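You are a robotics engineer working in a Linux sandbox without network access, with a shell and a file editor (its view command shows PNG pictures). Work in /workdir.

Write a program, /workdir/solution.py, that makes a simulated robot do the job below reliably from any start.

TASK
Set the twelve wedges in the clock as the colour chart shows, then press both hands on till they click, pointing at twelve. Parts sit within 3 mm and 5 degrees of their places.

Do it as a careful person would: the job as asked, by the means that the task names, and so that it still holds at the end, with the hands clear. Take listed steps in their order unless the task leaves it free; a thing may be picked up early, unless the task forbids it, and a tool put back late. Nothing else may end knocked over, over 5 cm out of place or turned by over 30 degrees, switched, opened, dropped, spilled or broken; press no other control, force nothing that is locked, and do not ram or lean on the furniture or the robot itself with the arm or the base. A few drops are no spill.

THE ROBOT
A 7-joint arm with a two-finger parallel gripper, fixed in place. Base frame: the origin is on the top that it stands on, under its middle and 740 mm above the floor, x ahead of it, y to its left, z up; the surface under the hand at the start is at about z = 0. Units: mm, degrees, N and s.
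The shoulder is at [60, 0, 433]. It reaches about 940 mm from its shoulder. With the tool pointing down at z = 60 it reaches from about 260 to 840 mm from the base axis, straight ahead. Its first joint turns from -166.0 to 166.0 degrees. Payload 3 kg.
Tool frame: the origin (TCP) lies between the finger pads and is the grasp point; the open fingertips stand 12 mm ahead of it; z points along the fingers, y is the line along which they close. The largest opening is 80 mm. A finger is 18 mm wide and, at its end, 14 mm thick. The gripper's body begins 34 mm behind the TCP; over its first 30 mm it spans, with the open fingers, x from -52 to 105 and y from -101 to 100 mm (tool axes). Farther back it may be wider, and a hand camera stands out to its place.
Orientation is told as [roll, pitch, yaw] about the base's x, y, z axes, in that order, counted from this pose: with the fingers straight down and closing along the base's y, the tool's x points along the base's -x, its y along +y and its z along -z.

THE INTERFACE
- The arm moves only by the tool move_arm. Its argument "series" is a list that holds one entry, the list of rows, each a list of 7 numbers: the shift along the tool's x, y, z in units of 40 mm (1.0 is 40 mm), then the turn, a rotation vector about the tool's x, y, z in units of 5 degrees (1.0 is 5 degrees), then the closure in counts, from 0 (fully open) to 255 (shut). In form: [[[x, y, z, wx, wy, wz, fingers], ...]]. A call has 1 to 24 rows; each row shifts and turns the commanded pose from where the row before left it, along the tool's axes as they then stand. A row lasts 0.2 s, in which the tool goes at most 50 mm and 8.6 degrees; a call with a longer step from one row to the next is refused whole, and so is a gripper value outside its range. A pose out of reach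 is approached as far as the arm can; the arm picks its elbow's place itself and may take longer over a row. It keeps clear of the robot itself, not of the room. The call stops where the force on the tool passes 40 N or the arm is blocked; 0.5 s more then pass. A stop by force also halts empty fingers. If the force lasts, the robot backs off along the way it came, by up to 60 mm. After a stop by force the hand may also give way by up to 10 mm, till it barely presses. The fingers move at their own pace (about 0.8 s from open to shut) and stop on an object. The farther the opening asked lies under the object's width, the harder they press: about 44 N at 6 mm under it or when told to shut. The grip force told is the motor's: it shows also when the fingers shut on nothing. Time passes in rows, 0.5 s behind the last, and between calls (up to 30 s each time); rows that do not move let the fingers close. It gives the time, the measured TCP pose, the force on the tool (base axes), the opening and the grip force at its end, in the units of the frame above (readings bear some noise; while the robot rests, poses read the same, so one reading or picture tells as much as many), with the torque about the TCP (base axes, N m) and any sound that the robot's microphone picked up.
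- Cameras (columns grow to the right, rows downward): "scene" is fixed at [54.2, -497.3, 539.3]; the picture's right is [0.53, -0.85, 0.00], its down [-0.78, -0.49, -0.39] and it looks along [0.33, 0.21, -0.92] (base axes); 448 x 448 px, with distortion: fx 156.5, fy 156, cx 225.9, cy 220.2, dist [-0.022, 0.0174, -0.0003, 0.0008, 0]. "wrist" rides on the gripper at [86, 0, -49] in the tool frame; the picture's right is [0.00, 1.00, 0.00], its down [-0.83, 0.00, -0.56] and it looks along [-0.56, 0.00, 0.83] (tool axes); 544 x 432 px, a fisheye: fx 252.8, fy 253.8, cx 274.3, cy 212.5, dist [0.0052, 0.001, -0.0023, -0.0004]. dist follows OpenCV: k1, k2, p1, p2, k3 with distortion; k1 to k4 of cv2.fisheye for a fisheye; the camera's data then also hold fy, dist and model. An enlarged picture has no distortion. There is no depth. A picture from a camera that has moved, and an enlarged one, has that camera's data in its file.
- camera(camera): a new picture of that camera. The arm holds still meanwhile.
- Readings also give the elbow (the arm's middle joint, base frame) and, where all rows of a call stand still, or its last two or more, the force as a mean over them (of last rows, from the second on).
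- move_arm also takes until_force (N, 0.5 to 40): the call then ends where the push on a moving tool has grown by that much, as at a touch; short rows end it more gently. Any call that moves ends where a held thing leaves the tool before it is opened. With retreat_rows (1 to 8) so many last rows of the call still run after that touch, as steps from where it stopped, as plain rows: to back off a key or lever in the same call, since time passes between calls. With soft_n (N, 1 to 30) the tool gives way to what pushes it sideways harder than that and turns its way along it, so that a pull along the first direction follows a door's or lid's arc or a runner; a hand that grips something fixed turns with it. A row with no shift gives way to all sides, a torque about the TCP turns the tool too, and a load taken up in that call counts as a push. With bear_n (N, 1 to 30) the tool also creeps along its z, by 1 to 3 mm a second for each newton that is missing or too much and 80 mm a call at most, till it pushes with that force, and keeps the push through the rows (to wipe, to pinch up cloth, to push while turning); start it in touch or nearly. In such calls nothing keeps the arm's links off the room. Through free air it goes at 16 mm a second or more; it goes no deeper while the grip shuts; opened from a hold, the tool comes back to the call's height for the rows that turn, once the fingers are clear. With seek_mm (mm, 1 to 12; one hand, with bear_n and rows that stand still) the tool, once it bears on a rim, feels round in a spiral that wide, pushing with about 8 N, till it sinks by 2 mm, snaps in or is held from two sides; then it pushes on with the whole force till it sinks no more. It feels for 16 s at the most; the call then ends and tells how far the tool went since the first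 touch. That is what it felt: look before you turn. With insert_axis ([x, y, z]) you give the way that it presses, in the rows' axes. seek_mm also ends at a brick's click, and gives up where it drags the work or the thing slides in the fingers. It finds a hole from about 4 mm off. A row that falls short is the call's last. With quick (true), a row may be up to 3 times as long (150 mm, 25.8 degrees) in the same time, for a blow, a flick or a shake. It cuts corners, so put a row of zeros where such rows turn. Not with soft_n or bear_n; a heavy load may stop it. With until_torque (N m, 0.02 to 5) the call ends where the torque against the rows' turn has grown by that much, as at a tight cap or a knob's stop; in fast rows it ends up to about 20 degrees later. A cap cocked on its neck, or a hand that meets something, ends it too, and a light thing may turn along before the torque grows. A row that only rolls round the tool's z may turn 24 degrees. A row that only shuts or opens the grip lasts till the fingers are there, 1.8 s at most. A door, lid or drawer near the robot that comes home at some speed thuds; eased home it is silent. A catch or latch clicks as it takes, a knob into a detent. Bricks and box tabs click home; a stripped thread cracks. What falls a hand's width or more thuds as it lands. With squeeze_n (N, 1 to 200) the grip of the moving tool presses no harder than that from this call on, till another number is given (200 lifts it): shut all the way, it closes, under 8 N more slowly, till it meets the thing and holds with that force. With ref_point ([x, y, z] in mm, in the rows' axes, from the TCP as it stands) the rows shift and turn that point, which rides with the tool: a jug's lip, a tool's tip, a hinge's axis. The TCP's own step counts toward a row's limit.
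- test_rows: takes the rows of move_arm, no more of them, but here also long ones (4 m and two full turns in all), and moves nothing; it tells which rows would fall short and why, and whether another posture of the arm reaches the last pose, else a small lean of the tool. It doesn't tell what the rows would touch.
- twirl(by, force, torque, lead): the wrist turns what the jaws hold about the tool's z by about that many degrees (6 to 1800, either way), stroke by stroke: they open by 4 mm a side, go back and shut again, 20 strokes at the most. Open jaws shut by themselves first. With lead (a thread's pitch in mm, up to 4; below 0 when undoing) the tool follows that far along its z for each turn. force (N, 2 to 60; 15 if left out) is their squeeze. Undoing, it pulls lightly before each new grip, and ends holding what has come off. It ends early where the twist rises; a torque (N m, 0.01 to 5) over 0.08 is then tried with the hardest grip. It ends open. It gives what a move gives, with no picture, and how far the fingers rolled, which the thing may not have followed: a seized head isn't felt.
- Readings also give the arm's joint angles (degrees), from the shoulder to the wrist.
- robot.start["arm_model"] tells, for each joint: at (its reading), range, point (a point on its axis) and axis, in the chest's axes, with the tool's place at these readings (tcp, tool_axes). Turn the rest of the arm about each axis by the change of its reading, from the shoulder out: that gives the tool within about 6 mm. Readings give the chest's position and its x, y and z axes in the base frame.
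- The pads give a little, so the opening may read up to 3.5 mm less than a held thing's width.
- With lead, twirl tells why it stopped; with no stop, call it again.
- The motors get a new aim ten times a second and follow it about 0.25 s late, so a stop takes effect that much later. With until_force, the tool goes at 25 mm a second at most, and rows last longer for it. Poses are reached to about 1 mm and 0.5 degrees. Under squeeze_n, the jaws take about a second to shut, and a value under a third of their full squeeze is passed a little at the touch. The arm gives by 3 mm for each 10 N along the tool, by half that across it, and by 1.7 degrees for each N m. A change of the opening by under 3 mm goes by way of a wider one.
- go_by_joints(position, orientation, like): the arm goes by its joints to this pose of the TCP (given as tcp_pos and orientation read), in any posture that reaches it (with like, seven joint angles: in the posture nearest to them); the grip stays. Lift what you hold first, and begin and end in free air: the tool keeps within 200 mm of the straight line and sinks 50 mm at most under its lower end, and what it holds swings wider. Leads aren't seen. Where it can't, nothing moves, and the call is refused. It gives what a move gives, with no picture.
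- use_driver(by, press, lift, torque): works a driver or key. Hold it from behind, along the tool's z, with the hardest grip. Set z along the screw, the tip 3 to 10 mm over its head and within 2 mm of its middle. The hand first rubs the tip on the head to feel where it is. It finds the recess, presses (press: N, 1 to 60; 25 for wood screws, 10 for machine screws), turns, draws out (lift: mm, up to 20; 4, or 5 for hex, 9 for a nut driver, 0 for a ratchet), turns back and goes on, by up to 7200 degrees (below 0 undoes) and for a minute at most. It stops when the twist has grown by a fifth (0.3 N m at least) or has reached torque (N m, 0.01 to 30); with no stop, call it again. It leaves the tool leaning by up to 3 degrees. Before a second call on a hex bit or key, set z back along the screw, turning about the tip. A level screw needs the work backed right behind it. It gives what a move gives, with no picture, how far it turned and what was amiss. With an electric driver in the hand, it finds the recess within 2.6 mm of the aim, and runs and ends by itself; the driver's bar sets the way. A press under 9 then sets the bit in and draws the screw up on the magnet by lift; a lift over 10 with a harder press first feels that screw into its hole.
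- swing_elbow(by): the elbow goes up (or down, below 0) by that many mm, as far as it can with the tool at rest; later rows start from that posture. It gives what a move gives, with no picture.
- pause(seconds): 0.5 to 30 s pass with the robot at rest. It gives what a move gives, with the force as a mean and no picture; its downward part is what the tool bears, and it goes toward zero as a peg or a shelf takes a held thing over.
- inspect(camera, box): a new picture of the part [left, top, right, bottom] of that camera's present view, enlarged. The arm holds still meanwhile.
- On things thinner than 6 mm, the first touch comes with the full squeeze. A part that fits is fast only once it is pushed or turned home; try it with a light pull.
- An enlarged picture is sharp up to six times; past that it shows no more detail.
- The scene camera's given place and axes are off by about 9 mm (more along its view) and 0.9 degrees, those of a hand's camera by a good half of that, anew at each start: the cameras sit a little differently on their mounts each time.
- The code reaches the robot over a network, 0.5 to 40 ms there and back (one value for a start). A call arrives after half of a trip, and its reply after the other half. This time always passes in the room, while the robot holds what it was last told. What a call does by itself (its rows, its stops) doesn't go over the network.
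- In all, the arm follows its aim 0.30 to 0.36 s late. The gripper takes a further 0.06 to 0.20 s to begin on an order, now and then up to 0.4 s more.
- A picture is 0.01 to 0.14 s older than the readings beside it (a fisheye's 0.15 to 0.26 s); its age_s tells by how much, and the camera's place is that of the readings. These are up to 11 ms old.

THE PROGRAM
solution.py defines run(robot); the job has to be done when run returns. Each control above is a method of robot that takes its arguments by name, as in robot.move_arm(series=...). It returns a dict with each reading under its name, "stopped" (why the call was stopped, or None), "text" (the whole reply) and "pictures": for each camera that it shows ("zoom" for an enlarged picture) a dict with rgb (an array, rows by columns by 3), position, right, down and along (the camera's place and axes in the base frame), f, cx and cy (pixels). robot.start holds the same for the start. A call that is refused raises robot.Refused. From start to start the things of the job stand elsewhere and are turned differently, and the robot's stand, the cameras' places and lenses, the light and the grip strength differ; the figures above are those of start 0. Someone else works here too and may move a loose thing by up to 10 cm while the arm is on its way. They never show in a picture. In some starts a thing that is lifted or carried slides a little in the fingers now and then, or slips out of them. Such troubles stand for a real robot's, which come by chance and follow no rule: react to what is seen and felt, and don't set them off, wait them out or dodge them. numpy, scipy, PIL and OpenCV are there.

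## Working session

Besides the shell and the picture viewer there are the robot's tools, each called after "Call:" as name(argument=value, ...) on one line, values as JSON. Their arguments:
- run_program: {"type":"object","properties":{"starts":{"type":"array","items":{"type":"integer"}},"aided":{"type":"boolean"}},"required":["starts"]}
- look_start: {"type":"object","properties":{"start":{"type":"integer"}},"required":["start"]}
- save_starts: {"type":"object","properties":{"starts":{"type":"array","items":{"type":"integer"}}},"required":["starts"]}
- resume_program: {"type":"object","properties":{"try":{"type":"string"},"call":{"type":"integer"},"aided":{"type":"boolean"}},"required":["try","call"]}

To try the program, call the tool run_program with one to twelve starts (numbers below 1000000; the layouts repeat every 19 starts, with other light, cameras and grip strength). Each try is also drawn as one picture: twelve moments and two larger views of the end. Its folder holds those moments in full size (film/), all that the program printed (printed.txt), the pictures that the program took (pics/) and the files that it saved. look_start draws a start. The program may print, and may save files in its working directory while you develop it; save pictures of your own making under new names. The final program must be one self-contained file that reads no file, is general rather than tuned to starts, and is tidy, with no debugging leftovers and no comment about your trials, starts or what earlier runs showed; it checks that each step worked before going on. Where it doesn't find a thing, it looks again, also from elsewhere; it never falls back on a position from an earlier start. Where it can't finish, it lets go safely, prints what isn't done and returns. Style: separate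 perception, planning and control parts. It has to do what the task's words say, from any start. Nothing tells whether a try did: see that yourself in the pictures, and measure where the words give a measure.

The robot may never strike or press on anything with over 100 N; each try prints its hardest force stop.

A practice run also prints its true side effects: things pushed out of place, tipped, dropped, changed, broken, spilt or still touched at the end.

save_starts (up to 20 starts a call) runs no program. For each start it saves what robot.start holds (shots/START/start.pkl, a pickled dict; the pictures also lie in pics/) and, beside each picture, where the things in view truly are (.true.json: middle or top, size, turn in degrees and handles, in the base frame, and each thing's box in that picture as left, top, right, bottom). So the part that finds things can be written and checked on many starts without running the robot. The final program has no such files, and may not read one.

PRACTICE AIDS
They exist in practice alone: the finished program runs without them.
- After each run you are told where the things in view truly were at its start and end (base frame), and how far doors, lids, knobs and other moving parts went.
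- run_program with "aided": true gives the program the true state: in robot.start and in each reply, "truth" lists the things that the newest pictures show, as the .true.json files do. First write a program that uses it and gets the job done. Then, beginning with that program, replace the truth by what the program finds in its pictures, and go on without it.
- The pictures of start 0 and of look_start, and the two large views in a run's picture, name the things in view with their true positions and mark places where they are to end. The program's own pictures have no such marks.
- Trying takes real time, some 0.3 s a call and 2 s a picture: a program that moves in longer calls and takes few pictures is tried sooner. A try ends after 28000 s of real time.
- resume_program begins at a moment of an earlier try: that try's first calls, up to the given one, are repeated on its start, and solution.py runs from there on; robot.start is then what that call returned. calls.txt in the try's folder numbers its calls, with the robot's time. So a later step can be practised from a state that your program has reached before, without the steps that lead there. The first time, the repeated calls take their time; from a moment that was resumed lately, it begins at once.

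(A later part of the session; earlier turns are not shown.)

```bash
cd /workdir && sed -n 1,380p src/20_perception.py
```

```text
# ======================================================================================
# Perception
# ======================================================================================

TABLE_COLOUR = np.array([0.82, 1.0, 0.86])
WOOD_BRIGHTNESS, CHART_TAN = 1.6, 1.4  # against the table's green in the same light
POINTS_PER_EDGE, RIM_INSET = 8, 0.25


class Camera:
    """What is learnt about the wrist camera: its true place on the mount, its lens and its colour cast."""

    def __init__(self):
        self.mount = np.eye(4)
        self.lens = np.zeros(3)  # errors of the principal point and of the focal length, in focal lengths
        self.balance = np.ones(3)


class Colours:
    """A picture's pixels sorted into table, wood and the rest. `light` is 1 for the lit table's green."""

    def __init__(self, rgb):
        rgb = cv2.GaussianBlur(np.asarray(rgb, np.float32), (0, 0), 0.8)
        self.hue, self.saturation, value = cv2.split(cv2.cvtColor(rgb + 2, cv2.COLOR_RGB2HSV))
        self.table = self.within(108, 160) & (self.saturation > 0.1) & (self.saturation < 0.31)
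        self.wood = self.within(28, 44) & (self.saturation > 0.27) & (self.saturation < 0.55)
        levels = np.r_[value[self.table], value[self.wood] / WOOD_BRIGHTNESS]
        self.exposure = np.percentile(levels, 60) if len(levels) > 500 else 128.0
        self.light = value / self.exposure
        self.table &= self.light > 0.3
        self.wood &= self.light > 0.55
        self.ground_light = (self.light * (self.table + self.wood / WOOD_BRIGHTNESS)).astype(np.float32)
        shade = self.within(44, 160) & (self.saturation > 0.12) & (self.saturation < 0.42) & (self.light < 1.15)
        self.other = ~(self.table | self.wood | shade)
        self.paper = (self.saturation < 0.16) & (self.light > 0.8) & ~self.table

    def within(self, low, high):
        return (self.hue - low) % 360 < high - low


def balance_on_table(views, camera):
    """Takes the colour cast out by the table's known green."""
    rgb = np.concatenate([view.rgb[view.open_pixels] for view in views]) + 2
    tint = np.log(rgb / rgb[:, 1:2])
    green = np.log(TABLE_COLOUR)
    for width in (0.2, 0.12, 0.08, 0.06):
        near = np.abs(tint - green).max(axis=1) < width
        near &= tint[:, 0] + tint[:, 2] < -0.2
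        green = np.median(tint[near], axis=0) if near.any() else green
    camera.balance = TABLE_COLOUR / np.exp(green)


class View:
    """One picture, with the solids that are known to stand in its way."""

    def __init__(self, picture, camera, screens=()):
        axes = np.c_[picture["right"], picture["down"], picture["along"]]
        self.told = frame(Rotation.from_matrix(axes).as_matrix(), picture["position"])
        self.camera, self.screens = camera, list(screens)
        self.rgb = np.asarray(picture["rgb"], np.float32)
        self.fisheye = np.asarray(picture["dist"], float) if picture.get("model") == "fisheye" else None
        self.told_focal = np.array([picture["f"], picture.get("fy", picture["f"])])
        self.told_centre = np.array([picture["cx"], picture["cy"]]) - (0 if self.fisheye is None else 0.5)

    @property
    def focal(self):
        return self.told_focal * (1 + self.camera.lens[2])

    @property
    def centre(self):
        return self.told_centre + self.told_focal * self.camera.lens[:2]

    @property
    def pose(self):
        return self.told @ self.camera.mount

    @property
    def eye(self):
        return self.pose[:3, 3]

    def project(self, points):
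        local = apply(inverse(self.pose), points)
        if self.fisheye is None:
            return local[..., :2] / np.maximum(local[..., 2:], 1e-3) * self.focal + self.centre
        aside = np.linalg.norm(local[..., :2], axis=-1, keepdims=True) + 1e-9
        angle = np.arctan2(aside, local[..., 2:])
        bent = angle * np.polyval(np.r_[self.fisheye[::-1], 1], np.minimum(angle, 1.3) ** 2)
        return local[..., :2] * bent / aside * self.focal + self.centre

    def rays(self, pixels):
        plane = (np.asarray(pixels, float) - self.centre) / self.focal
        if self.fisheye is not None:
            bent = np.linalg.norm(plane, axis=-1, keepdims=True) + 1e-9
            angle = bent / np.polyval(np.r_[self.fisheye[::-1], 1], bent ** 2)
            plane = plane * np.tan(np.minimum(angle, 1.5)) / bent
        return unit(at_height(plane, 1.0)) @ self.pose[:3, :3].T

    def meet_level(self, pixels, z):
        rays = self.rays(pixels)
        return self.eye + rays * (z - self.eye[2]) / np.minimum(rays[..., 2:], -0.05)

    def shows(self, points, border=3, screens=()):
        """For each point, whether it lies in the picture and behind no known solid."""
        pixels = self.project(points)
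        seen = ((pixels > border) & (pixels < np.array(self.rgb.shape[1::-1]) - 1 - border)).all(axis=1)
        if self.fisheye is not None:
            seen &= np.linalg.norm((pixels - self.centre) / self.focal, axis=1) < 1.04
        eye = self.eye
        for solid in [*self.screens, *screens]:
            if seen.any():
                seen[seen] = ~solid.hides(eye, points[seen])
        return seen

    @cached_property
    def colours(self):
        return Colours(self.rgb * self.camera.balance)

    @cached_property
    def open_pixels(self):
        """Mask of the pixels that look past the robot."""
        rows, columns = self.rgb.shape[:2]
        pixels = np.stack(np.meshgrid(np.arange(1.5, columns, 4), np.arange(1.5, rows, 4)), axis=-1)
        seen = self.shows(self.eye + 1500 * self.rays(pixels.reshape(-1, 2)), border=0).reshape(pixels.shape[:2])
        return np.pad((cv2.resize(seen.astype(np.float32), (columns, rows)) > 0.9)[1:-1, 1:-1], 1)

    def pixels_behind(self, solids):
        """Mask of the pixels that the solids cover."""
        mask = np.zeros(self.rgb.shape[:2], np.uint8)
        for solid in solids:
            corners = solid.corners
            points = np.concatenate([corners * (1 - share) + corner * share
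                                     for corner in corners[::len(corners) // 12 + 1] for share in (0, 0.25, 0.5)])
            points = points[dot(unit(points - self.eye), self.pose[:3, 2]) > 0.2]
            if len(points) > 2:
                cv2.fillConvexPoly(mask, cv2.convexHull(self.project(points).round().astype(np.int32)), 1)
        return mask > 0

    def sample(self, image, points):
        """The image's values where the points appear."""
        pixels = self.project(points).astype(np.float32)
        rows = pixels.reshape(len(pixels), -1, 2)
        values = [cv2.remap(image, rows[i:i + 30000], None, cv2.INTER_LINEAR, borderMode=cv2.BORDER_REPLICATE)
                  for i in range(0, len(rows), 30000)]
        return np.concatenate(values).reshape(pixels.shape[:-1] + image.shape[2:])


def robot_screens(tool, gap):
    """The parts of the robot that can hide things from the wrist camera."""
    hand = [PALM.grown(2), *(finger.grown(1) for finger in finger_solids(gap))]
    return [solid.placed(tool) for solid in hand] + [solid.grown(4) for solid in STAND]


# ---- Matching outlines with pictures -------------------------------------------------

@dataclass
class Trace:
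    """An outline as found in one picture: the picture's edge lies `gap` from each point along `normal`."""
    points: np.ndarray
    normal: np.ndarray
    gap: np.ndarray
    weight: np.ndarray
    contrast: np.ndarray
    pixel: np.ndarray
    is_rim: np.ndarray

    def slopes(self, pose):
        """How the gaps close as the outline shifts and turns in the axes of that pose."""
        normal = self.normal @ pose[:3, :3]
        return np.c_[normal, np.cross(apply(inverse(pose), self.points), normal)]

    @property
    def noise(self):
        return 0.1 + 0.6 * self.pixel

    @property
    def agreement(self):
        return self.contrast / (1 + (self.gap / (0.3 + self.pixel)) ** 4)


def trace_outline(view, outline, reach, screens=()):
    """Searches the picture for the edge that lies within `reach` of each visible point of the outline."""
    rays = unit(outline.points - view.eye)
    facing = -np.c_[dot(outline.first, rays), dot(outline.second, rays)]
    most, least, glossy = facing.max(axis=1), facing.min(axis=1), outline.rounding > 0
    is_rim = (most > 0) & (least <= 0.15 * glossy)
    is_crease = ~is_rim & ((least > 0.15) | (outline.shade > 0))
    normal = np.cross(outline.along, rays)
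    weight = np.minimum(2 * np.linalg.norm(normal, axis=1), 1) * (is_rim * outline.rim + is_crease * outline.crease)
    outward = unit(sum(face * (2 - face[:, 2:]) for face in (outline.first, outline.second)))
    # A glossy face seen at a slant mirrors the ground, and a lower edge lies in its own shadow.
    weight *= np.where(glossy, np.clip((most - 0.1) / 0.25, 0, 1) * (1 + 0.4 * np.minimum(outward[:, 2], 0)), 1)
    normal = unit(normal) * np.sign(dot(normal, np.where(outline.shade[:, None] > 0, outline.second, outward)))[:, None]
    points = outline.points + outline.rounding[:, None] * np.where(is_rim[:, None], normal, outward)
    keep = weight > 0.05
    keep[keep] = view.shows(points[keep], screens=screens)
    points, normal, weight = points[keep], normal[keep], weight[keep]
    if not keep.any():
        return Trace(points, normal, *[weight] * 5)

    pixel = np.linalg.norm(points - view.eye, axis=1) / view.focal[0]
    step = np.maximum(np.maximum(0.5 * pixel, 0.08), reach / 12)
    offsets = step[:, None] * np.arange(-17, 18)
    across = points[:, None] + offsets[..., None] * normal[:, None]
    aside = outline.along[keep][:, None] * np.maximum(pixel, 0.4)[:, None, None]
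    profile = view.sample(view.rgb, np.stack([across - aside, across, across + aside], axis=1)).mean(axis=1)
    slope = 5 * ndimage.gaussian_filter1d(profile, 2.0, axis=1, order=1, mode="nearest")
    strength = np.where(outline.shade[keep, None] > 0, -slope.sum(axis=2) / 3 ** 0.5, np.linalg.norm(slope, axis=2))
    is_peak = (strength >= np.roll(strength, 1, axis=1)) & (strength > np.roll(strength, -1, axis=1))
    nearness = np.exp(-0.5 * (offsets / np.maximum(reach, 2 * pixel)[:, None]) ** 2)
    merit = is_peak * np.sqrt(np.maximum(strength, 0)) * nearness
    row, best = np.arange(len(points)), merit[:, 3:-3].argmax(axis=1) + 3
    before, peak, after = (strength[row, best + i] for i in (-1, 0, 1))
    fine = np.clip(0.5 * (before - after) / np.minimum(before - 2 * peak + after, -1e-6), -0.5, 0.5)
    contrast = (merit[row, best] > 0) * peak ** 2 / (peak ** 2 + 12.0 ** 2)
    return Trace(points, normal, offsets[row, best] + fine * step, weight, contrast, pixel, is_rim[keep])


def solve_robustly(slopes, traces, reach, stiffness, strain):
    """The step that closes the traces' gaps, outliers aside, against springs that are strained already."""
    gap, noise = (np.concatenate([getattr(t, name) for t in traces]) for name in ("gap", "noise"))
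    weight = np.concatenate([t.weight * t.contrast for t in traces]) / noise ** 2
    scale = np.maximum(reach / 3, 0.7 * noise)
    step = np.zeros(len(stiffness))
    for width in (3, 2, 1, 1):
        w = weight / (1 + ((gap - slopes @ step) / (width * scale)) ** 2) ** 2
        step = np.linalg.solve(slopes.T * w @ slopes + np.diag(stiffness), slopes.T @ (w * gap) - stiffness * strain)
    return step


def springs(shifts, turns):
    """Stiffnesses for a pose that is known to so many mm and degrees along its own axes."""
    return np.r_[np.broadcast_to(shifts, 3), np.radians(np.broadcast_to(turns, 3))] ** -2.0


@dataclass
class Fit:
    """A pose, the share of the outline that the pictures confirm, and how many points were in view."""
    pose: np.ndarray
    score: float
    count: float


def fit_outline(views, outline, pose, reaches, stiffness=springs(10, 20), own=(), screens=()):
    """Moves an outline onto the edges in the pictures; `own` are solids that move with it and hide parts of it.

    Shine on a rounded edge makes a whole rim look a little inset, so that inset is solved for too.
    The points of one edge share their error, so the springs count for as many of them.
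    """
    start, stiffness = pose, POINTS_PER_EDGE * np.r_[stiffness, RIM_INSET ** -2]

    def traces_at(reach):
        placed = outline.placed(pose)
        hiding = [*screens, *(solid.placed(pose).grown(-0.6) for solid in own)]
        return [trace_outline(view, placed, reach, hiding) for view in views]

    for reach in reaches:
        traces = traces_at(reach)
        slopes = np.concatenate([np.c_[t.slopes(pose), t.is_rim] for t in traces])
        pose = pose @ nudge(solve_robustly(slopes, traces, reach, stiffness, np.r_[twist_of(inverse(start) @ pose), 0])[:6])
    traces = traces_at(0.5)
    count = sum(t.weight.sum() for t in traces)
    return Fit(pose, sum((t.weight * t.agreement).sum() for t in traces) / max(count, 1e-6), count)


def fit_part(views, shape, pose, reaches, stiffness=springs(20, 40), screens=(), axes=np.eye(3)):
    """Fits a part's outline. The springs act at its middle, along the given axes."""
    pivot = frame(axes, apply(pose, shape.middle))
    offset = inverse(pivot) @ pose
    own = [solid.placed(offset) for solid in shape.solids] if len(shape.solids) > 1 else ()
    fit = fit_outline(views, shape.outline.placed(offset), pivot, reaches, stiffness, own, screens)
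    return Fit(fit.pose @ offset, fit.score, fit.count)


# ---- The dial ------------------------------------------------------------------------

def dial_outline(fitted=()):
    """The dial's edges, with those of the parts that are fitted to it."""
    outline = DIAL_RIM if any(part.shape is not WEDGE for part in fitted) else DIAL_RIM + POST_OUTLINE
    for hour in set(HOURS) - {part.hour for part in fitted}:
        outline += POCKET_RIM.placed(hour_frame(hour))
    for part in fitted:
        outline += part.shape.outline.placed(part.on_dial, weight=0.15)
    return outline


def fit_dial(views, dial, fitted, screens, reaches=(2.5, 1.5, 1, 0.6)):
    own = [solid.placed(part.on_dial) for part in fitted for solid in part.shape.solids] + [DIAL_BODY.grown(-1.5)]
    return fit_outline(views, dial_outline(fitted), dial, reaches, springs((20, 20, 0.01), (0.001, 0.001, 10)), own, screens)


def calibrate_on_dial(views, camera, dial):
    """Finds the camera's true mount and lens, together with the dial, from views taken all round it."""
    outline = dial_outline()
    stiffness = np.r_[springs((30, 30, 0.001), (0.001, 0.001, 10)), springs(8, 1), np.array([0.003, 0.003, 0.01]) ** -2]
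    for reach in (6, 5, 4, 3, 2, 1.5, 1, 1, 0.7, 0.7):
        traces = [trace_outline(view, outline.placed(dial), reach) for view in views]
        slopes = []
        for trace, view in zip(traces, views):
            by_mount, local = trace.slopes(view.pose), apply(inverse(view.pose), trace.points)
            by_lens = np.c_[by_mount[:, :2] * local[:, 2:], dot(by_mount[:, :2], local[:, :2])]
            slopes.append(np.c_[trace.slopes(dial), -by_mount, by_lens])
        strain = np.r_[0, 0, dial[2, 3], 0, 0, 0, twist_of(camera.mount), camera.lens]
        step = solve_robustly(np.concatenate(slopes), traces, reach, stiffness, strain)
        dial, camera.mount = dial @ nudge(step[:6]), camera.mount @ nudge(step[6:12])
        camera.lens = camera.lens + step[12:]
    return fit_outline(views, outline, dial, ())


def find_dial(views, screens, around=None):
    """The dial, up to whole hours: twelve evenly spaced patches in a disc of wood. None if there is none."""
    def face_shade(view):
        light = np.where(view.colours.wood, view.colours.light, 0.01).astype(np.float32)
        size = int(30 * view.focal[0] / view.eye[2]) | 1
        shade = np.log(light / cv2.dilate(light, np.ones((size, size), np.uint8)))
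        return [np.where(view.colours.wood, np.maximum(shade, -0.5), -0.5), view.colours.wood]

    plan = PlanView(views, DIAL_FACE, face_shade, screens, around)
    shade, wood = plan.layers
    x, y = np.meshgrid(*[np.arange(-43, 44) * plan.CELL] * 2)
    radius, wave = np.hypot(x, y), np.exp(12j * np.arctan2(y, x))

    def mean_over(layer, region, factor=1.0):
        return cv2.filter2D(layer, -1, (region * factor / region.sum()).astype(np.float32))

    pockets = (radius > 75) & (radius < 111)
    shade = np.where(plan.seen, shade + 0.25, 0).astype(np.float32)
    response = -mean_over(shade, pockets, wave.real) - 1j * mean_over(shade, pockets, wave.imag)
    merit = np.abs(response) * mean_over(wood, radius < 45) * mean_over(wood, (radius > 117) & (radius < 125))
    best = np.unravel_index(merit.argmax(), merit.shape)
    if merit[best] < 0.015:
        return None
    return level_frame(*plan.points[best][:2], 0, np.degrees(np.angle(response[best])) / 12)


def turned_to_twelve(views, dial):
    """The dial's frame turned by whole hours so that its numerals read right."""
    scale, half = 3, 210
    numerals = np.zeros((2 * half, 2 * half), np.uint8)
    for hour in HOURS:
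        (width, height), _ = cv2.getTextSize(str(hour), cv2.FONT_HERSHEY_SIMPLEX, 1.55, 5)
        up, left = apply(hour_frame(hour), NUMERAL_RADIUS * scale * X)[:2]
        corner = int(half - left - width / 2), int(half - up + height / 2)
        cv2.putText(numerals, str(hour), corner, cv2.FONT_HERSHEY_SIMPLEX, 1.55, 255, 5)
    left, up = np.meshgrid(*[(half - np.arange(2 * half)) / scale] * 2)
    ring = np.abs(np.hypot(left, up) - NUMERAL_RADIUS) < 11
    wanted = cv2.GaussianBlur(numerals.astype(np.float32), (0, 0), scale)[ring]
    face = at_height(np.c_[up[ring], left[ring]], DIAL_FACE)
    matches = np.zeros(12)
    for view in views:
        grey = view.rgb[..., 0] + 2
        size = int(5 * view.focal[0] / (view.eye[2] - DIAL_FACE)) | 1
        ink = 1 - grey / cv2.morphologyEx(grey, cv2.MORPH_CLOSE, np.ones((size, size), np.uint8))
        ink = cv2.GaussianBlur(ink * view.open_pixels, (0, 0), size / 5)
        matches += [view.sample(ink, apply(dial @ hour_frame(hour), face)) @ (wanted - wanted.mean()) for hour in HOURS]
    return dial @ hour_frame(HOURS[matches.argmax()])


# ---- The table and what stands on it -------------------------------------------------

class PlanView:
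    """Layers made from several pictures, laid on one level and averaged."""
    CELL = 3.0

    def __init__(self, views, z, layers_of, screens=(), around=None):
        low, high = ((-450, -1150), (1150, 1150)) if around is None else (around[:2] - 330, around[:2] + 330)
        self.points = at_height(np.stack(np.meshgrid(*map(np.arange, low, high, [self.CELL] * 2)), axis=-1), z)
        total, weights = 0.0, 1e-6
        for view in views:
            clear = view.open_pixels & ~view.pixels_behind(screens)
            values = view.sample(np.dstack([clear, *layers_of(view)]).astype(np.float32), self.points)
            weight = (values[..., 0] > 0.99) * (500 / np.linalg.norm(self.points - view.eye, axis=-1)) ** 4
            total, weights = total + weight[..., None] * values[..., 1:], weights + weight
        self.layers = list(np.moveaxis(total / weights[..., None], -1, 0).astype(np.float32))
        self.seen = weights > 1e-3

    def opened(self, mask, width):
        disc = cv2.getStructuringElement(cv2.MORPH_ELLIPSE, (int(width / self.CELL) | 1,) * 2)
        return cv2.morphologyEx(mask.astype(np.uint8), cv2.MORPH_OPEN, disc) > 0
```

```bash
cd /workdir && sed -n 381,741p src/20_perception.py
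```

```text
    def patches(self, mask, least_area):
        """The convex outlines of the mask's patches, the largest first."""
        count, labels, stats, _ = cv2.connectedComponentsWithStats(mask.astype(np.uint8))
        areas = stats[:, cv2.CC_STAT_AREA] * self.CELL ** 2
        return [cv2.convexHull(self.points[labels == i][:, :2].astype(np.float32))[:, 0]
                for i in sorted(range(1, count), key=lambda i: -areas[i]) if areas[i] > least_area]

    def inside(self, polygon, by):
        solid = Solid.prism(polygon, -1000, 1000)
        return solid.distance(self.points.reshape(-1, 3)).reshape(self.seen.shape) < -by


def find_table(views):
    """The outline of the table's top, or None."""
    plan = PlanView(views, 0, lambda view: [view.colours.table])
    patches = plan.patches(plan.opened(plan.layers[0] > 0.5, 12), 60000)
    return cv2.approxPolyDP(np.concatenate([cv2.convexHull(np.concatenate(patches))]), 10, True)[:, 0] if patches else None


def chart_likeness(views, poses):
    """How well the pictures show a tan dial with coloured patches on white card at each pose."""
    tan = apply(CHART_DIAL, at_height(np.r_[circle(42, 5), circle(98)[1::2]], 0))
    patches = apply(CHART_DIAL, at_height(circle(92, 12), 0))
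    paper = apply(CHART_FACE, at_height([(x, y) for x in (-195, 55, 198) for y in (-138, 100)]
                                        + [(68, -20), (198, -20), (-150, -138), (10, -138), (-70, 112)], 0))
    ahead = at_height([(x, -115) for x in np.linspace(-190, 190, 5)], 4)
    groups = np.repeat(np.arange(4), [len(tan), len(patches), len(paper), len(ahead)])
    points = np.einsum("pij,nj->pni", poses[:, :3, :3], np.r_[tan, patches, paper, ahead]) + poses[:, None, :3, 3]
    normals = poses[:, :3, :3] @ CHART_FACE[:3, 2]
    total = np.zeros(len(poses))
    for view in views:
        colours = view.colours
        wanted = np.dstack([colours.wood, colours.other & ~colours.paper, colours.paper, colours.table | colours.wood])
        votes = view.sample(((wanted - 0.6) * view.open_pixels[..., None]).astype(np.float32), points)
        faces_us = dot(normals, unit(view.eye - points[:, 0])) > 0.25
        total += faces_us * votes[:, np.arange(len(groups)), groups].mean(axis=1)
    return total


def find_chart(views, table, least_score):
    """The chart's pose, or None."""
    plan = PlanView(views, CHART_DIAL[2, 3], lambda view: [view.colours.wood])
    likely = (cv2.blur(plan.layers[0], (15, 15)) > 0.45) & plan.inside(table, 30)
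    spots = plan.points[::6, ::6][likely[::6, ::6]]
    middle = frame(origin=CHART_DIAL[:3, 3] * [1, 1, 0])
    poses = np.array([level_frame(x, y, 0, np.degrees(np.arctan2(y, x)) - 90 + yaw) @ inverse(middle)
                      for x, y, _ in spots for yaw in range(-75, 76, 15)]).reshape(-1, 4, 4)
    if not len(poses):
        return None
    steps = np.array([middle @ level_frame(x, y, 0, yaw) @ inverse(middle)
                      for x, y, yaw in itertools.product((-4, 0, 4), (-4, 0, 4), (-3, 0, 3))])
    fits = []
    for pose in poses[np.argsort(-chart_likeness(views, poses))[:5]]:
        for _ in range(6):
            pose = pose @ steps[chart_likeness(views, pose @ steps).argmax()]
        fits.append(fit_chart(views, pose))
    best = max(fits, key=lambda fit: fit.score * min(fit.count, 200))
    return best.pose if best.score > least_score and best.count > 100 else None


def fit_chart(views, pose):
    views = [view for view in views if apply(inverse(pose @ CHART_FACE), view.eye)[2] > 80]
    if not views:
        return Fit(pose, 0.0, 0.0)
    return fit_outline(views, CHART_OUTLINE, pose, (8, 6, 4, 3, 2), springs((50, 50, 0.01), (0.001, 0.001, 25)))


def read_chart(views, chart):
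    """The colour of each hour's patch on the chart, against the tan beside it; None if one is not in view."""
    colours = {}
    for hour in HOURS:
        place = chart @ CHART_DIAL @ hour_frame(hour)
        patch = apply(place, at_height(circle(6, 6) + (92, 0), 0))
        beside = apply(place, at_height([(x, side * 0.268 * x) for x in (90, 100, 110) for side in (-1, 1)], 0))
        showing = [view for view in views if view.shows(np.r_[patch, beside]).all()
                   and dot(place[:3, 2], unit(view.eye - patch[0])) > 0.3]
        if not showing:
            return None
        view = max(showing, key=lambda view: view.focal[0] / np.linalg.norm(view.eye - patch[0]))
        rgb = view.rgb * view.camera.balance
        colours[hour] = np.median(view.sample(rgb, patch), axis=0) * CHART_TAN / view.sample(rgb, beside).mean()
    return colours


def find_boards(views, table, screens):
    plan = PlanView(views, BOARD_HEIGHT, lambda view: [view.colours.wood], screens)
    wood = plan.opened((plan.layers[0] > 0.5) & plan.inside(table, 10), 9)
    boxes = [cv2.minAreaRect(patch) for patch in plan.patches(wood, 12000)]
    return [Solid.prism(cv2.boxPoints((middle, np.add(size, 5), angle)), -10, BOARD_HEIGHT)
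            for middle, size, angle in boxes]


def find_clutter_and_spots(views, table, screens):
    """The solids of the large things that are no part of the job, and the spots where small things lie."""
    def stands_out(view):
        light = view.colours.light.astype(np.float32)
        dark = light < 0.55 * cv2.morphologyEx(light, cv2.MORPH_CLOSE, np.ones((11, 11), np.uint8))
        return [view.colours.other | dark]

    plan = PlanView(views, 14, stands_out, screens)
    odd = plan.layers[0] * plan.inside(table, 40)
    large = plan.opened(odd > 0.5, 60)
    clutter = []
    for patch in plan.patches(large, 5000):
        patch = cv2.approxPolyDP(patch, 3, True)[:, 0]
        crown = patch.mean(axis=0) + 0.75 * (patch - patch.mean(axis=0))
        clutter.append(Solid(np.r_[at_height(patch, 0), at_height(patch, 25), at_height(crown, CLUTTER_HEIGHT)]))
    odd = cv2.GaussianBlur(odd * ~ndimage.binary_dilation(large, iterations=3), (0, 0), 6 / plan.CELL)
    peaks = (odd == ndimage.maximum_filter(odd, 13)) & (odd > 0.3) & (np.linalg.norm(plan.points, axis=-1) < 980)
    return clutter, list(plan.points[peaks][np.argsort(-odd[peaks])])


# ---- Wedges and hands ----------------------------------------------------------------

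HUE_BANDS = ((-12, 11), (11, 31), (31, 62), (80, 135), (160, 205), (205, 250), (250, 305), (305, 348))


@dataclass
class Blob:
    """A patch of a picture that may be a part: its middle ray, its area (mm2) and the planes that touch it."""
    view: View
    ray: np.ndarray
    area: float
    light: float
    normals: np.ndarray


@dataclass(eq=False)
class Part:
    shape: Shape
    pose: np.ndarray
    score: float = 1.0
    colours: list = field(default_factory=list)
    hour: int = 0
    on_dial: np.ndarray = None

    @property
    def middle(self):
        return apply(self.pose, self.shape.middle)

    @property
    def solids(self):
        return [solid.placed(self.pose) for solid in self.shape.solids]

    @property
    def name(self):
        return f"wedge {self.hour}" if self.shape is WEDGE else self.shape.name


def find_blobs(view, screens):
    """Patches that are neither table nor wood, taken whole and also split by colour."""
    colours = view.colours
    free = view.open_pixels & ~view.pixels_behind(screens)
    fringe = ndimage.binary_dilation(~free, iterations=2)
    vivid = colours.saturation > 0.2
    kinds = [free, colours.light < 0.5, ~vivid & (colours.light < 1.1), ~vivid & (colours.light > 0.8)]
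    kinds += [vivid & colours.within(*band) for band in HUE_BANDS]
    pixel = np.linalg.norm(view.meet_level(np.array(view.rgb.shape[1::-1]) / 2, 20) - view.eye) / view.focal[0]
    disc = cv2.getStructuringElement(cv2.MORPH_ELLIPSE, (max(3, int(2.2 / pixel) | 1),) * 2)
    headings, blobs, taken = circle(1, 16), [], []
    for kind in kinds:
        mask = cv2.morphologyEx((colours.other & free & kind).astype(np.uint8), cv2.MORPH_CLOSE, np.ones((2, 2)))
        count, labels, stats, middles = cv2.connectedComponentsWithStats(cv2.morphologyEx(mask, cv2.MORPH_OPEN, disc))
        for i in range(1, count):
            size = np.linalg.norm(view.meet_level(middles[i], 20) - view.eye) / view.focal[0]
            area = stats[i, cv2.CC_STAT_AREA] * size ** 2
            if not 120 < area < 2600 or any(np.abs(stats[i, :4] - box).max() * size < 2 for box in taken):
                continue
            patch = labels == i
            if (patch & fringe).sum() * size > 40:
                continue
            taken.append(stats[i, :4])
            hull = cv2.convexHull(np.argwhere(patch)[:, ::-1].astype(np.int32))[:, 0]
            touch = hull[(headings @ hull.T).argmax(axis=1)]
            normals = unit(np.cross(view.rays(touch + headings[:, ::-1] * [-1, 1]), view.rays(touch)))
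            middle = view.rays((hull.max(axis=0) + hull.min(axis=0)) / 2)
            normals *= -np.sign(normals @ middle)[:, None]
            blobs.append(Blob(view, middle, area, float(np.median(colours.light[patch])), normals))
    return blobs


def crossing(a, b):
    """The point where two blobs' rays pass each other, and by how much they miss."""
    lengths = np.linalg.lstsq(np.c_[a.ray, -b.ray], b.view.eye - a.view.eye, rcond=None)[0]
    on_a, on_b = a.view.eye + lengths[0] * a.ray, b.view.eye + lengths[1] * b.ray
    return (on_a + on_b) / 2, np.linalg.norm(on_a - on_b)


@lru_cache(maxsize=None)
def attitudes():
    """Rotations spread over all ways to lie."""
    heights = np.linspace(1, -1, 200)
    leans = Rotation.from_euler("yz", np.c_[np.arccos(heights), 2.39996 * np.arange(200)]).as_matrix()
    return np.array([lean @ turn(Z, spin) for lean in leans for spin in range(0, 360, 15)])


def likely_poses(shape, blobs, count):
    """Distinct poses in which the shape best fills the planes that touch the blobs."""
    normals = np.concatenate([blob.normals for blob in blobs])
    limits = np.concatenate([blob.normals @ blob.view.eye for blob in blobs])
    rotations = attitudes()
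    room = limits - ((normals @ rotations).reshape(-1, 3) @ shape.corners.T).max(axis=1).reshape(len(rotations), -1)
    origins = room @ np.linalg.pinv(normals).T
    misfit = np.sqrt(np.abs(room - origins @ normals.T) + 0.3).mean(axis=1)
    upright = rotations[:, 2, 2] > 0.999
    poses = []
    for turn_index in range(count):
        best = (misfit + (100 * ~upright if turn_index < 2 else 0)).argmin()
        poses.append(frame(rotations[best], origins[best]))
        for symmetry in shape.symmetries:
            likeness = np.einsum("nij,ij->n", rotations, rotations[best] @ symmetry[:3, :3])
            misfit[(likeness > 1 + 2 * np.cos(np.radians(25))) & (upright | (turn_index >= 2))] = np.inf
    return poses


def upright_form(shape, pose):
    return max((pose @ symmetry for symmetry in shape.symmetries), key=lambda form: form[2, 2])


def levelled(shape, pose):
    """The pose turned so that the part's lowest face is level, and the angle that this takes."""
    normals = (shape.solids[0].planes[:, :3] if shape is WEDGE else np.array([Z, -Z])) @ pose[:3, :3].T
    normal, middle = normals[normals[:, 2].argmin()], apply(pose, shape.middle)
    tilt = angle_between(normal, -Z)
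    return frame(turn(unit(np.cross(normal, -Z)), tilt), middle) @ shifted(pose, -middle), tilt


def height_off_support(shape, pose, dial):
    """How far the part's lowest point is above the nearest height at which it could rest there."""
    levels = [0, BOARD_HEIGHT]
    if np.linalg.norm(pose[:2, 3] - dial[:2, 3]) < DIAL_RADIUS + 15:
        levels += [POCKET_FLOOR, DIAL_FACE] + ([] if shape is WEDGE else [NUT_TOP, SLEEVE_TOP])
    return min(apply(pose, shape.corners)[:, 2].min() - np.array(levels), key=abs)


def fit_resting(views, shape, pose, dial, screens, play=10.0):
    """Refits a part that lies about, give or take `play`: flat on its support if the pictures allow that."""
    reaches = (2, 1.2, 0.7)
    free = fit_part(views, shape, pose, reaches, springs(play, 2 * play), screens)
    flat, tilt = levelled(shape, free.pose)
    height = height_off_support(shape, flat, dial)
    if tilt < 8 and abs(height) < 3:
        fit = fit_part(views, shape, shifted(flat, -height * Z), reaches, springs((5, 5, 0.01), (0.01, 0.01, 10)), screens)
        if fit.score > free.score - (0.15 if tilt < 3 else 0.06):
            return fit
    return free


def plausibility(shape, fit, dial):
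    """The fit's score, less a penalty where the part would float, sink into the table or lie in an unusual way."""
    afloat = max(abs(height_off_support(shape, fit.pose, dial)) - 2, 0)
    return fit.score - min(0.04 * afloat, 0.2) - 0.03 * (upright_form(shape, fit.pose)[2, 2] < 0.7)


def match_part(views, blobs, hands, dial, screens):
    """The wedge, or the one of these hands, that best explains blobs seen from different places; or None."""
    def best_first(fits):
        return sorted(fits, key=lambda found: -plausibility(*found, dial))

    shapes = [WEDGE] if max(blob.area for blob in blobs) > 450 else []
    if max(blob.area for blob in blobs) < 900 and min(blob.light for blob in blobs) < 0.7:
        shapes += hands
    fits = best_first((shape, fit_part(views, shape, pose, (3, 2, 1.2), screens=screens))
                      for shape in shapes for pose in likely_poses(shape, blobs, 7))
    fits = best_first((shape, fit_resting(views, shape, fit.pose, dial, screens)) for shape, fit in fits[:3])
    if not fits or fits[0][1].count < 25 or plausibility(*fits[0], dial) < 0.65:
        return None
    shape, fit = fits[0]
    part = Part(shape, upright_form(shape, fit.pose), plausibility(shape, fit, dial))
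    part.colours = face_colours(views, part, screens)
    return part


def find_parts(views, dial, screens, known):
    """The wedges and hands, other than the known ones, that at least two of the pictures show."""
    blobs = [find_blobs(view, screens) for view in views]
    pairs = [(*crossing(a, b), a, b) for first, second in itertools.combinations(blobs, 2)
             for a in first for b in second if 0.4 < a.area / b.area < 2.5]
    pairs = [pair for pair in pairs if pair[1] < 7 and -2 < pair[0][2] < 75]
    hands = [hand for hand in (HOUR_HAND, MINUTE_HAND) if not any(part.shape is hand and part.score > 0.8 for part in known)]
    found, tried = [], []
    for point, _, a, b in sorted(pairs, key=lambda pair: pair[1] - min(pair[2].area, pair[3].area) / 300):
        settled = [*known, *(part for part in found if part.score > 0.8)]
        if (any(solid.distance(point[None])[0] < 6 for part in settled for solid in part.solids)
                or sum(np.linalg.norm(point - other) < 15 for other in tried) >= 4):
            continue
        tried.append(point)
        part = match_part(views, (a, b), hands, dial, [*screens, *(solid for other in settled for solid in other.solids)])
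        if part and not any(overlap(part, other) for other in known):
            rivals = [other for other in found if overlap(part, other)]
            if all(part.score > rival.score for rival in rivals):
                found = [other for other in found if other not in rivals] + [part]
    return found


def overlap(a, b):
    return any(solid.distance(np.r_[[one.middle], apply(one.pose, (one.shape.corners + one.shape.middle) / 2)]).min() < 0
               for one, other in ((a, b), (b, a)) for solid in other.solids)


def face_colours(views, part, screens=()):
    """The colour of the part's uppermost face in each picture that shows it, against the light round about."""
    body = part.solids[0]
    top = body.planes[body.planes[:, 2].argmax()]
    middle = part.middle - top[:3] * (top[:3] @ part.middle + top[3])
    points = (body.corners[np.argsort(-body.corners @ top[:3])[:4]] + middle) / 2
    points = np.r_[points, (points + middle) / 2]
    around = part.middle + at_height(np.r_[circle(38), circle(50)], -WEDGE_HEIGHT / 2)
    colours = []
    for view in views:
        seen = view.shows(points, screens=screens)
        if seen.sum() > 3 and top[:3] @ unit(view.eye - middle) > 0.2:
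            levels = view.sample(view.colours.ground_light, around)
            level = np.percentile(levels[levels > 0.3], 70) if (levels > 0.3).sum() > 8 else 1.0
            rgb = np.median(view.sample(view.rgb, points[seen]), axis=0)
            colours.append(rgb * view.camera.balance / (view.colours.exposure * level))
    return colours


def colour_gap(colours, wanted):
    """How unlike a wedge looks to a wanted colour. Glare pales a face, so its deeper and darker looks count."""
    if not len(colours):
        return 1.0
    seen, wanted = np.log(np.array(colours) + 0.2), np.log(wanted + 0.2)
    tints, wanted_tint, outliers = seen - seen.mean(axis=1, keepdims=True), wanted - wanted.mean(), len(seen) // 5
    tint = tints[np.argsort(-np.linalg.norm(tints, axis=1))[outliers]]
    depth = np.clip(tint @ wanted_tint / (wanted_tint @ wanted_tint + 1e-9), 0.45, 1.25)
    tint_gap = np.linalg.norm(tint - depth * wanted_tint) + 0.3 * abs(1 - depth) * np.linalg.norm(wanted_tint)
    return float(tint_gap ** 2 + 0.4 * (np.sort(seen.max(axis=1))[outliers] - wanted.max()) ** 2)


def match_colours(wedges, wanted):
    """For each wedge, the hour whose wanted colour it has, each hour used once. Doubtful wedges come last, with 0."""
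    hours, matches = list(wanted), [0] * len(wedges)
    costs = np.array([[colour_gap(wedge.colours, wanted[hour]) - 0.5 * wedge.score for hour in hours] for wedge in wedges])
    for row, column in zip(*linear_sum_assignment(costs.reshape(len(wedges), len(hours)))):
        matches[row] = hours[column]
    return matches


def fit_held(view, shape, tool, in_hand, skew):
    """Where a part sits in the fingers, which hold it square to within `skew` degrees.

    One picture tells little of depth, so a slide along the fingers, or a hub that has rolled
    between them, is tried before a slide across them.
    """
    def fit_from(x=0, z=0, tilt=0, roll=0, across=0.25, swing=0.7, skew=skew):
        start = tool @ frame(turn(Y, tilt), (x, 0, z)) @ in_hand @ frame(turn(Z, roll))
        stiffness = springs((across, 0.3, 6), (skew, swing, skew))
        return fit_part([view], shape, start, (3, 2, 1.2, 0.8, 0.5), stiffness, axes=tool[:3, :3])

    best = fit_from()
    slid = [dict(z=z) for z in (-3, 4, 8, 12)]
    rolled = [] if shape is WEDGE else [dict(roll=roll, skew=6) for roll in (-28, -20, -13, -6, 6, 13, 20, 28)]
    turned = [dict(x=x, z=z, tilt=tilt, across=6, swing=15, skew=3 * skew)
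              for x in (-6, 0, 6) for z in (0, 5, 10) for tilt in (0, -12, 12, -25, 25)]
    for starts in (slid + rolled, turned):
        if best.score < 0.84:
            other = max((fit_from(**start) for start in starts), key=lambda fit: fit.score)
            best = other if other.score > best.score + 0.04 else best
    return Fit(inverse(tool) @ best.pose, best.score, best.count)
```

```bash
cd /workdir && sed -n 1,330p src/30_planning.py
```

```text
# ======================================================================================
# Planning
# ======================================================================================

class Kinematics:
    """The arm's joints, from the model that the robot gives. Works on many postures at once."""

    def __init__(self, start):
        model, chest = start["arm_model"], np.array(start["chest position"])
        self.rest, self.limits = np.array(model["at"]), np.array(model["range"])
        self.points, self.axes = np.array(model["point"]) + chest, unit(np.array(model["axis"]))
        self.tool = frame(Rotation.from_matrix(np.transpose(model["tool_axes"])).as_matrix(), model["tcp"] + chest)
        self.shoulder = self.points[0]

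    def forward(self, postures):
        """The tool's poses, and each joint's point and axis."""
        chain, points, axes = np.tile(np.eye(4), (len(postures), 1, 1)), [], []
        for point, axis, angles in zip(self.points, self.axes, (postures - self.rest).T):
            points.append(chain[:, :3, :3] @ point + chain[:, :3, 3])
            axes.append(chain[:, :3, :3] @ axis)
            joint = np.tile(np.eye(4), (len(postures), 1, 1))
            joint[:, :3, :3] = Rotation.from_rotvec(angles[:, None] * axis, degrees=True).as_matrix()
            joint[:, :3, 3] = point - joint[:, :3, :3] @ point
            chain = chain @ joint
        return chain @ self.tool, np.stack(points, axis=1), np.stack(axes, axis=1)

    def tool_at(self, posture):
        return self.forward(posture[None])[0][0]

    def reach(self, tools):
        """Postures with the elbow up that reach the poses, close to the base with the wrist turned over; else NaN."""
        tools = np.asarray(tools)
        wrists = tools[:, :3, 3] - 200 * tools[:, :3, 2] - self.shoulder
        bearing = np.degrees(np.arctan2(wrists[:, 1], wrists[:, 0]))
        heading = np.degrees(np.arctan2(-tools[:, 1, 0] - tools[:, 0, 1], tools[:, 1, 1] - tools[:, 0, 0]))
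        postures, wanted = np.full((len(tools), 7), np.nan), np.full(len(tools), True)
        for seed in ([0.0, 10, 0, 125, 0, 45, 0], [0.0, 20, 0, 160, 130, 15, 0], [0.0, 20, 0, 160, -130, 15, 0]):
            seeds = np.tile(seed, (len(tools), 1))
            seeds[:, 0], seeds[:, 6] = bearing, (bearing - heading - seed[4] + 225) % 360 - 225
            if wanted.any():
                postures[wanted] = self.solve(tools[wanted], seeds[wanted])
            wanted = np.isnan(postures[:, 0]) & (np.linalg.norm(wrists[:, :2], axis=1) < 300)
        return postures

    def solve(self, tools, seeds):
        """The postures next to the seeds that reach the poses; rows of NaN where none does."""
        tools, postures = np.asarray(tools), np.array(seeds, float)
        freedom, busy = np.array([1, 1, 0.15, 1, 0.6, 1, 1]), np.arange(len(tools))
        for _ in range(60):
            reached, points, axes = self.forward(postures[busy])
            turns = Rotation.from_matrix(tools[busy, :3, :3] @ reached[:, :3, :3].transpose(0, 2, 1)).as_rotvec()
            errors = np.c_[tools[busy, :3, 3] - reached[:, :3, 3], 300 * turns]
            slopes = np.concatenate([np.cross(axes, reached[:, None, :3, 3] - points), 300 * axes], axis=2)
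            slopes *= freedom[:, None]
            pulls = np.linalg.solve(slopes.transpose(0, 2, 1) @ slopes + 100 * np.eye(6), errors[..., None])
            steps = np.degrees(freedom * (slopes @ pulls)[..., 0])
            steps *= np.minimum(1, 15 / (np.abs(steps).max(axis=1, keepdims=True) + 1e-9))
            postures[busy] = np.clip(postures[busy] + steps, self.limits[:, 0] + 3, self.limits[:, 1] - 3)
            busy = busy[np.linalg.norm(errors, axis=1) > 0.5]
            if not len(busy):
                break
        postures[busy] = np.nan
        return postures

    def strain(self, postures):
        """A cost for postures near a joint's end, with a straight wrist or elbow, or with a twisted arm."""
        room = np.minimum(postures - self.limits[:, 0], self.limits[:, 1] - postures)
        return (np.maximum(12 - room, 0).sum(axis=1) + 0.8 * np.maximum(15 - np.abs(postures[:, 5]), 0)
                + 0.6 * np.maximum(50 - postures[:, 3], 0) + 0.05 * np.abs(postures[:, [2, 4]]).sum(axis=1))


@lru_cache(maxsize=None)
def body_skin():
    return np.concatenate([solid.skin(5.0) for solid in GRIPPER_BODY])


@lru_cache(maxsize=None)
def finger_skin():
    return np.concatenate([solid.skin(2.5) for solid in finger_solids(1.0)])


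@lru_cache(maxsize=None)
def part_skin(shape):
    return np.concatenate([solid.skin(4.0) for solid in shape.solids])


class Cloud:
    """Points on something that rides with the tool, gathered in small balls for quick tests."""
    BALL = 26.0

    def __init__(self, points, caution=0.0):
        self.points, self.caution = points, caution
        cells, owner = np.unique(np.floor(points / 30), axis=0, return_inverse=True)
        self.middles, self.owner = (cells + 0.5) * 30, owner.ravel()


@lru_cache(maxsize=None)
def gripper_clouds(gap):
    fingers = finger_skin().copy()
    fingers[:, 1] += np.sign(fingers[:, 1]) * (gap - 1) / 2
    return body_cloud(), Cloud(fingers)


@lru_cache(maxsize=None)
def body_cloud():
    return Cloud(body_skin(), caution=2.0)


def hand_clouds(gap, shape=None, in_hand=None):
    """The gripper at that opening, with the part that it holds."""
    held = () if shape is None else (Cloud(apply(in_hand, part_skin(shape))),)
    return gripper_clouds(round(gap)) + held


class Obstacles:
    """Solids, each already grown by the margin to be kept from it."""

    def __init__(self, solids):
        self.solids = solids
        self.planes = np.concatenate([solid.planes for solid in solids])
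        self.firsts = np.cumsum([0] + [len(solid.planes) for solid in solids[:-1]])

    def distances(self, points):
        return np.maximum.reduceat(self.planes[:, :3] @ points.T + self.planes[:, 3:], self.firsts, axis=0)

    def clearance(self, clouds, tools, enough=10.0, too_little=0.0):
        """The least room left round the clouds at any of the tool's poses, exact between the two bounds."""
        for tool, cloud in itertools.product(tools, clouds):
            near = self.distances(apply(tool, cloud.middles)) < enough + cloud.caution + cloud.BALL
            for index in np.flatnonzero(near.any(axis=1)):
                points = apply(tool, cloud.points[near[index][cloud.owner]])
                enough = min(enough, self.solids[index].distance(points).min() - cloud.caution)
            if enough < too_little:
                break
        return enough


@dataclass
class Scene:
    """All that is known of the room."""
    table: np.ndarray = None
    chart: np.ndarray = None
    dial: np.ndarray = None
    boards: list = field(default_factory=list)
    clutter: list = field(default_factory=list)
    loose: list = field(default_factory=list)
    fitted: list = field(default_factory=list)

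    def seat(self, part):
        if part.shape is WEDGE:
            return self.dial @ pocket_seat(part.hour)
        return self.dial @ frame(origin=(NUT_TOP if part.shape is HOUR_HAND else SLEEVE_TOP) * Z)

    def move_dial(self, dial):
        self.dial = dial
        for part in self.fitted:
            part.pose = dial @ part.on_dial

    def misfit(self, part):
        """How far (mm) and by how many degrees the part is from its seat."""
        error = inverse(self.seat(part)) @ upright_form(part.shape, part.pose)
        return np.linalg.norm(error[:3, 3]), np.linalg.norm(rotation_vector(error[:3, :3]))

    def forget(self, part):
        self.loose = [other for other in self.loose if other is not part]
        self.fitted = [other for other in self.fitted if other is not part]

    def enter(self, part):
        """Files a part whose pose has just been measured as fitted or as loose."""
        self.forget(part)
        distance, degrees = self.misfit(part)
        if (part.hour or part.shape is not WEDGE) and distance < 2.5 and degrees < 4.5:
            part.on_dial = inverse(self.dial) @ part.pose
            self.fitted.append(part)
        else:
            self.loose.append(part)

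    def large_solids(self):
        return self.chart_solids() + self.clutter

    def chart_solids(self):
        return [] if self.chart is None else [CHART_BODY.placed(self.chart)]

    def dial_solids(self):
        return [] if self.dial is None else [DIAL_BODY.placed(self.dial), DIAL_POST.placed(self.dial)]

    def part_solids(self, without=None):
        return [solid for part in self.loose + self.fitted if part is not without for solid in part.solids]

    def tall_solids(self):
        """What the arm's links could meet. Any far edge of the table may be a wall."""
        solids = [POLE.grown(60)] + [solid.grown(12) for solid in self.chart_solids()]
        solids.append(Solid([], np.array([[0, 0, 1, -1.5]])))
        if self.table is not None:
            edges = Solid.prism(self.table, -1, 1).planes
            solids += [Solid([], -edge[None]).grown(35) for edge in edges if edge[3] < -480]
        return solids

    def obstacles(self, without=None):
        """What the hand could meet. The robot itself keeps a wide berth round its column."""
        solids = self.tall_solids() + self.clutter + [PLATE.grown(3), PEDESTAL.grown(3), COLUMN.grown(32)]
        solids += [solid.grown(1) for solid in self.boards + self.dial_solids() + self.part_solids(without)]
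        return Obstacles(solids)

    def floor_at(self, point):
        on_board = any(board.distance(np.array([[*point[:2], 0]]))[0] < 0 for board in self.boards)
        return BOARD_HEIGHT if on_board else 0.0


@dataclass
class Grip:
    """Where the tool is in a part's frame, how wide the part is there, how poor a hold it is and how squarely it holds."""
    tool: np.ndarray
    width: float
    cost: float
    skew: float


def grips_about(middle, closing, width, cost, skew, setbacks):
    """Grips that close along one axis, come from every side of it, and stop their tips short of the middle."""
    start = Z if abs(closing[2]) < 0.5 else Y
    for side, angle, setback in itertools.product((1, -1), np.arange(0, 360, 7.5), setbacks):
        ahead = turn(closing, angle) @ start
        axes = np.c_[np.cross(side * closing, ahead), side * closing, ahead]
        yield Grip(frame(axes, middle - (FINGERTIP + setback) * ahead), width, cost + 1.5 * (setback - setbacks[0]), skew)


def hub_grips(shape):
    """Grips that have a good length of a hand's hub between the pads and shut without brushing its blade."""
    blade = shape.solids[1].skin(2.0)
    sweep = Obstacles([Solid(np.r_[shut.corners, wide.corners])
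                       for shut, wide in zip(finger_solids(2 * HUB_RADIUS), finger_solids(2 * HUB_RADIUS + 20))])
    axis = np.outer(np.arange(0.5, HUB_HEIGHT), Z)
    for angle, higher in itertools.product(range(-75, 91, 15), (0, 5)):
        cost = 0.1 * abs(angle) + 2 * higher
        for grip in grips_about(shape.middle + higher * Z, turn(Z, angle) @ Y, 2 * HUB_RADIUS, cost, 1.0, (-3.3, -0.5)):
            between_pads = (np.abs(apply(inverse(grip.tool), axis)[:, ::2]) < (9, FINGERTIP)).all(axis=1)
            if between_pads.sum() >= 6 and sweep.distances(apply(inverse(grip.tool), blade)).min() > 2.2:
                yield grip


@lru_cache(maxsize=None)
def grips_for(shape):
    """A hand is held by its hub; a wedge by its ends, else by its top and bottom or by its slanting sides."""
    if shape is not WEDGE:
        return list(hub_grips(shape))
    grips = list(grips_about(shape.middle, X, WEDGE_LENGTH, 0, 0.15, (-1, 1, 3, 5)))
    for along in (0, -7, 7):
        for grip in grips_about(along * X, Y, 0, 30 + 0.5 * abs(along), 2.0, (-1, 1, 3, 5)):
            pad = apply(grip.tool, [(x, 0, z) for x in (-9, 9) for z in np.linspace(-12, 12, 25)])
            farthest = pad[np.abs(pad[:, 2]) < WEDGE_HEIGHT / 2, 0].max(initial=along)
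            grip.width = np.interp(farthest, WEDGE_FACE[:2, 0], (WEDGE_NARROW, WEDGE_WIDE))
            grips.append(grip)
    return grips + list(grips_about(shape.middle, Z, WEDGE_HEIGHT, 20, 0.15, (-3, 0, 4, 8)))


def pose_in_fingers(part, grip, tool):
    """Where a part ends up when the fingers shut on it: they centre and square it along their closing line."""
    planned = inverse(grip.tool)
    pivot = frame(origin=apply(planned, part.shape.middle))
    error = twist_of(inverse(pivot) @ inverse(tool) @ part.pose @ grip.tool @ pivot)
    return pivot @ nudge(error * [1, 0, 1, 0, 1, 0]) @ inverse(pivot) @ planned


def settled_on(shape, pose):
    """How a part that is let go in that pose comes to lie."""
    flat = levelled(shape, pose)[0]
    return shifted(flat, (apply(pose, shape.corners)[:, 2].min() - apply(flat, shape.corners)[:, 2].min()) * Z)


def lean_of(tool):
    """How far the tool leans from pointing straight down."""
    return angle_between(tool[:3, 2], -Z)


def line_of(tool, offset, spacing=10.0):
    count = int(np.linalg.norm(offset) / spacing) + 2
    return [shifted(tool, share * offset) for share in np.linspace(0, 1, count)]


@dataclass
class Pick:
    """The hand comes from `before` to `tool` with that opening, shuts, and takes the part away by `lift`."""
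    grip: Grip
    tool: np.ndarray
    before: np.ndarray
    opening: float
    lift: np.ndarray
    cost: float


@dataclass
class Put:
    """The hand comes down from `above` to `tool`, lets go with that opening and goes back up."""
    tool: np.ndarray
    above: np.ndarray
    opening: float
    cost: float


@dataclass
class Step:
    """A part to take, and whether it goes to its seat or is only shifted to a free spot."""
    part: Part
    pick: Pick
    to_seat: bool
    cost: float


class Planner:
    """Finds views, grips and paths that the arm can reach without touching anything."""
    APPROACH, LIFT, HOVER = 55.0, 65.0, 40.0
    EASY = 28.0  # the cost up to which a grip counts as a plain one

    def __init__(self, kinematics, scene):
        self.kinematics, self.scene = kinematics, scene
        self.failures, self.seat_costs = [], {}

    def postures(self, tools):
        """For each pose a posture whose links keep clear of the room (else NaN), and its cost."""
        postures = self.kinematics.reach(tools)
        postures[self.link_clearance(np.nan_to_num(postures)) < 0] = np.nan
        return postures, np.nan_to_num(self.kinematics.strain(postures), nan=np.inf)

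    def link_clearance(self, postures):
        joints = self.kinematics.forward(postures)[1]
        links = np.stack([joints[:, a] + share * (joints[:, b] - joints[:, a])
                          for a, b in ((3, 4), (5, 6)) for share in np.linspace(0, 1, 5)], axis=1)
        distances = Obstacles(self.scene.tall_solids()).distances(links.reshape(-1, 3))
```

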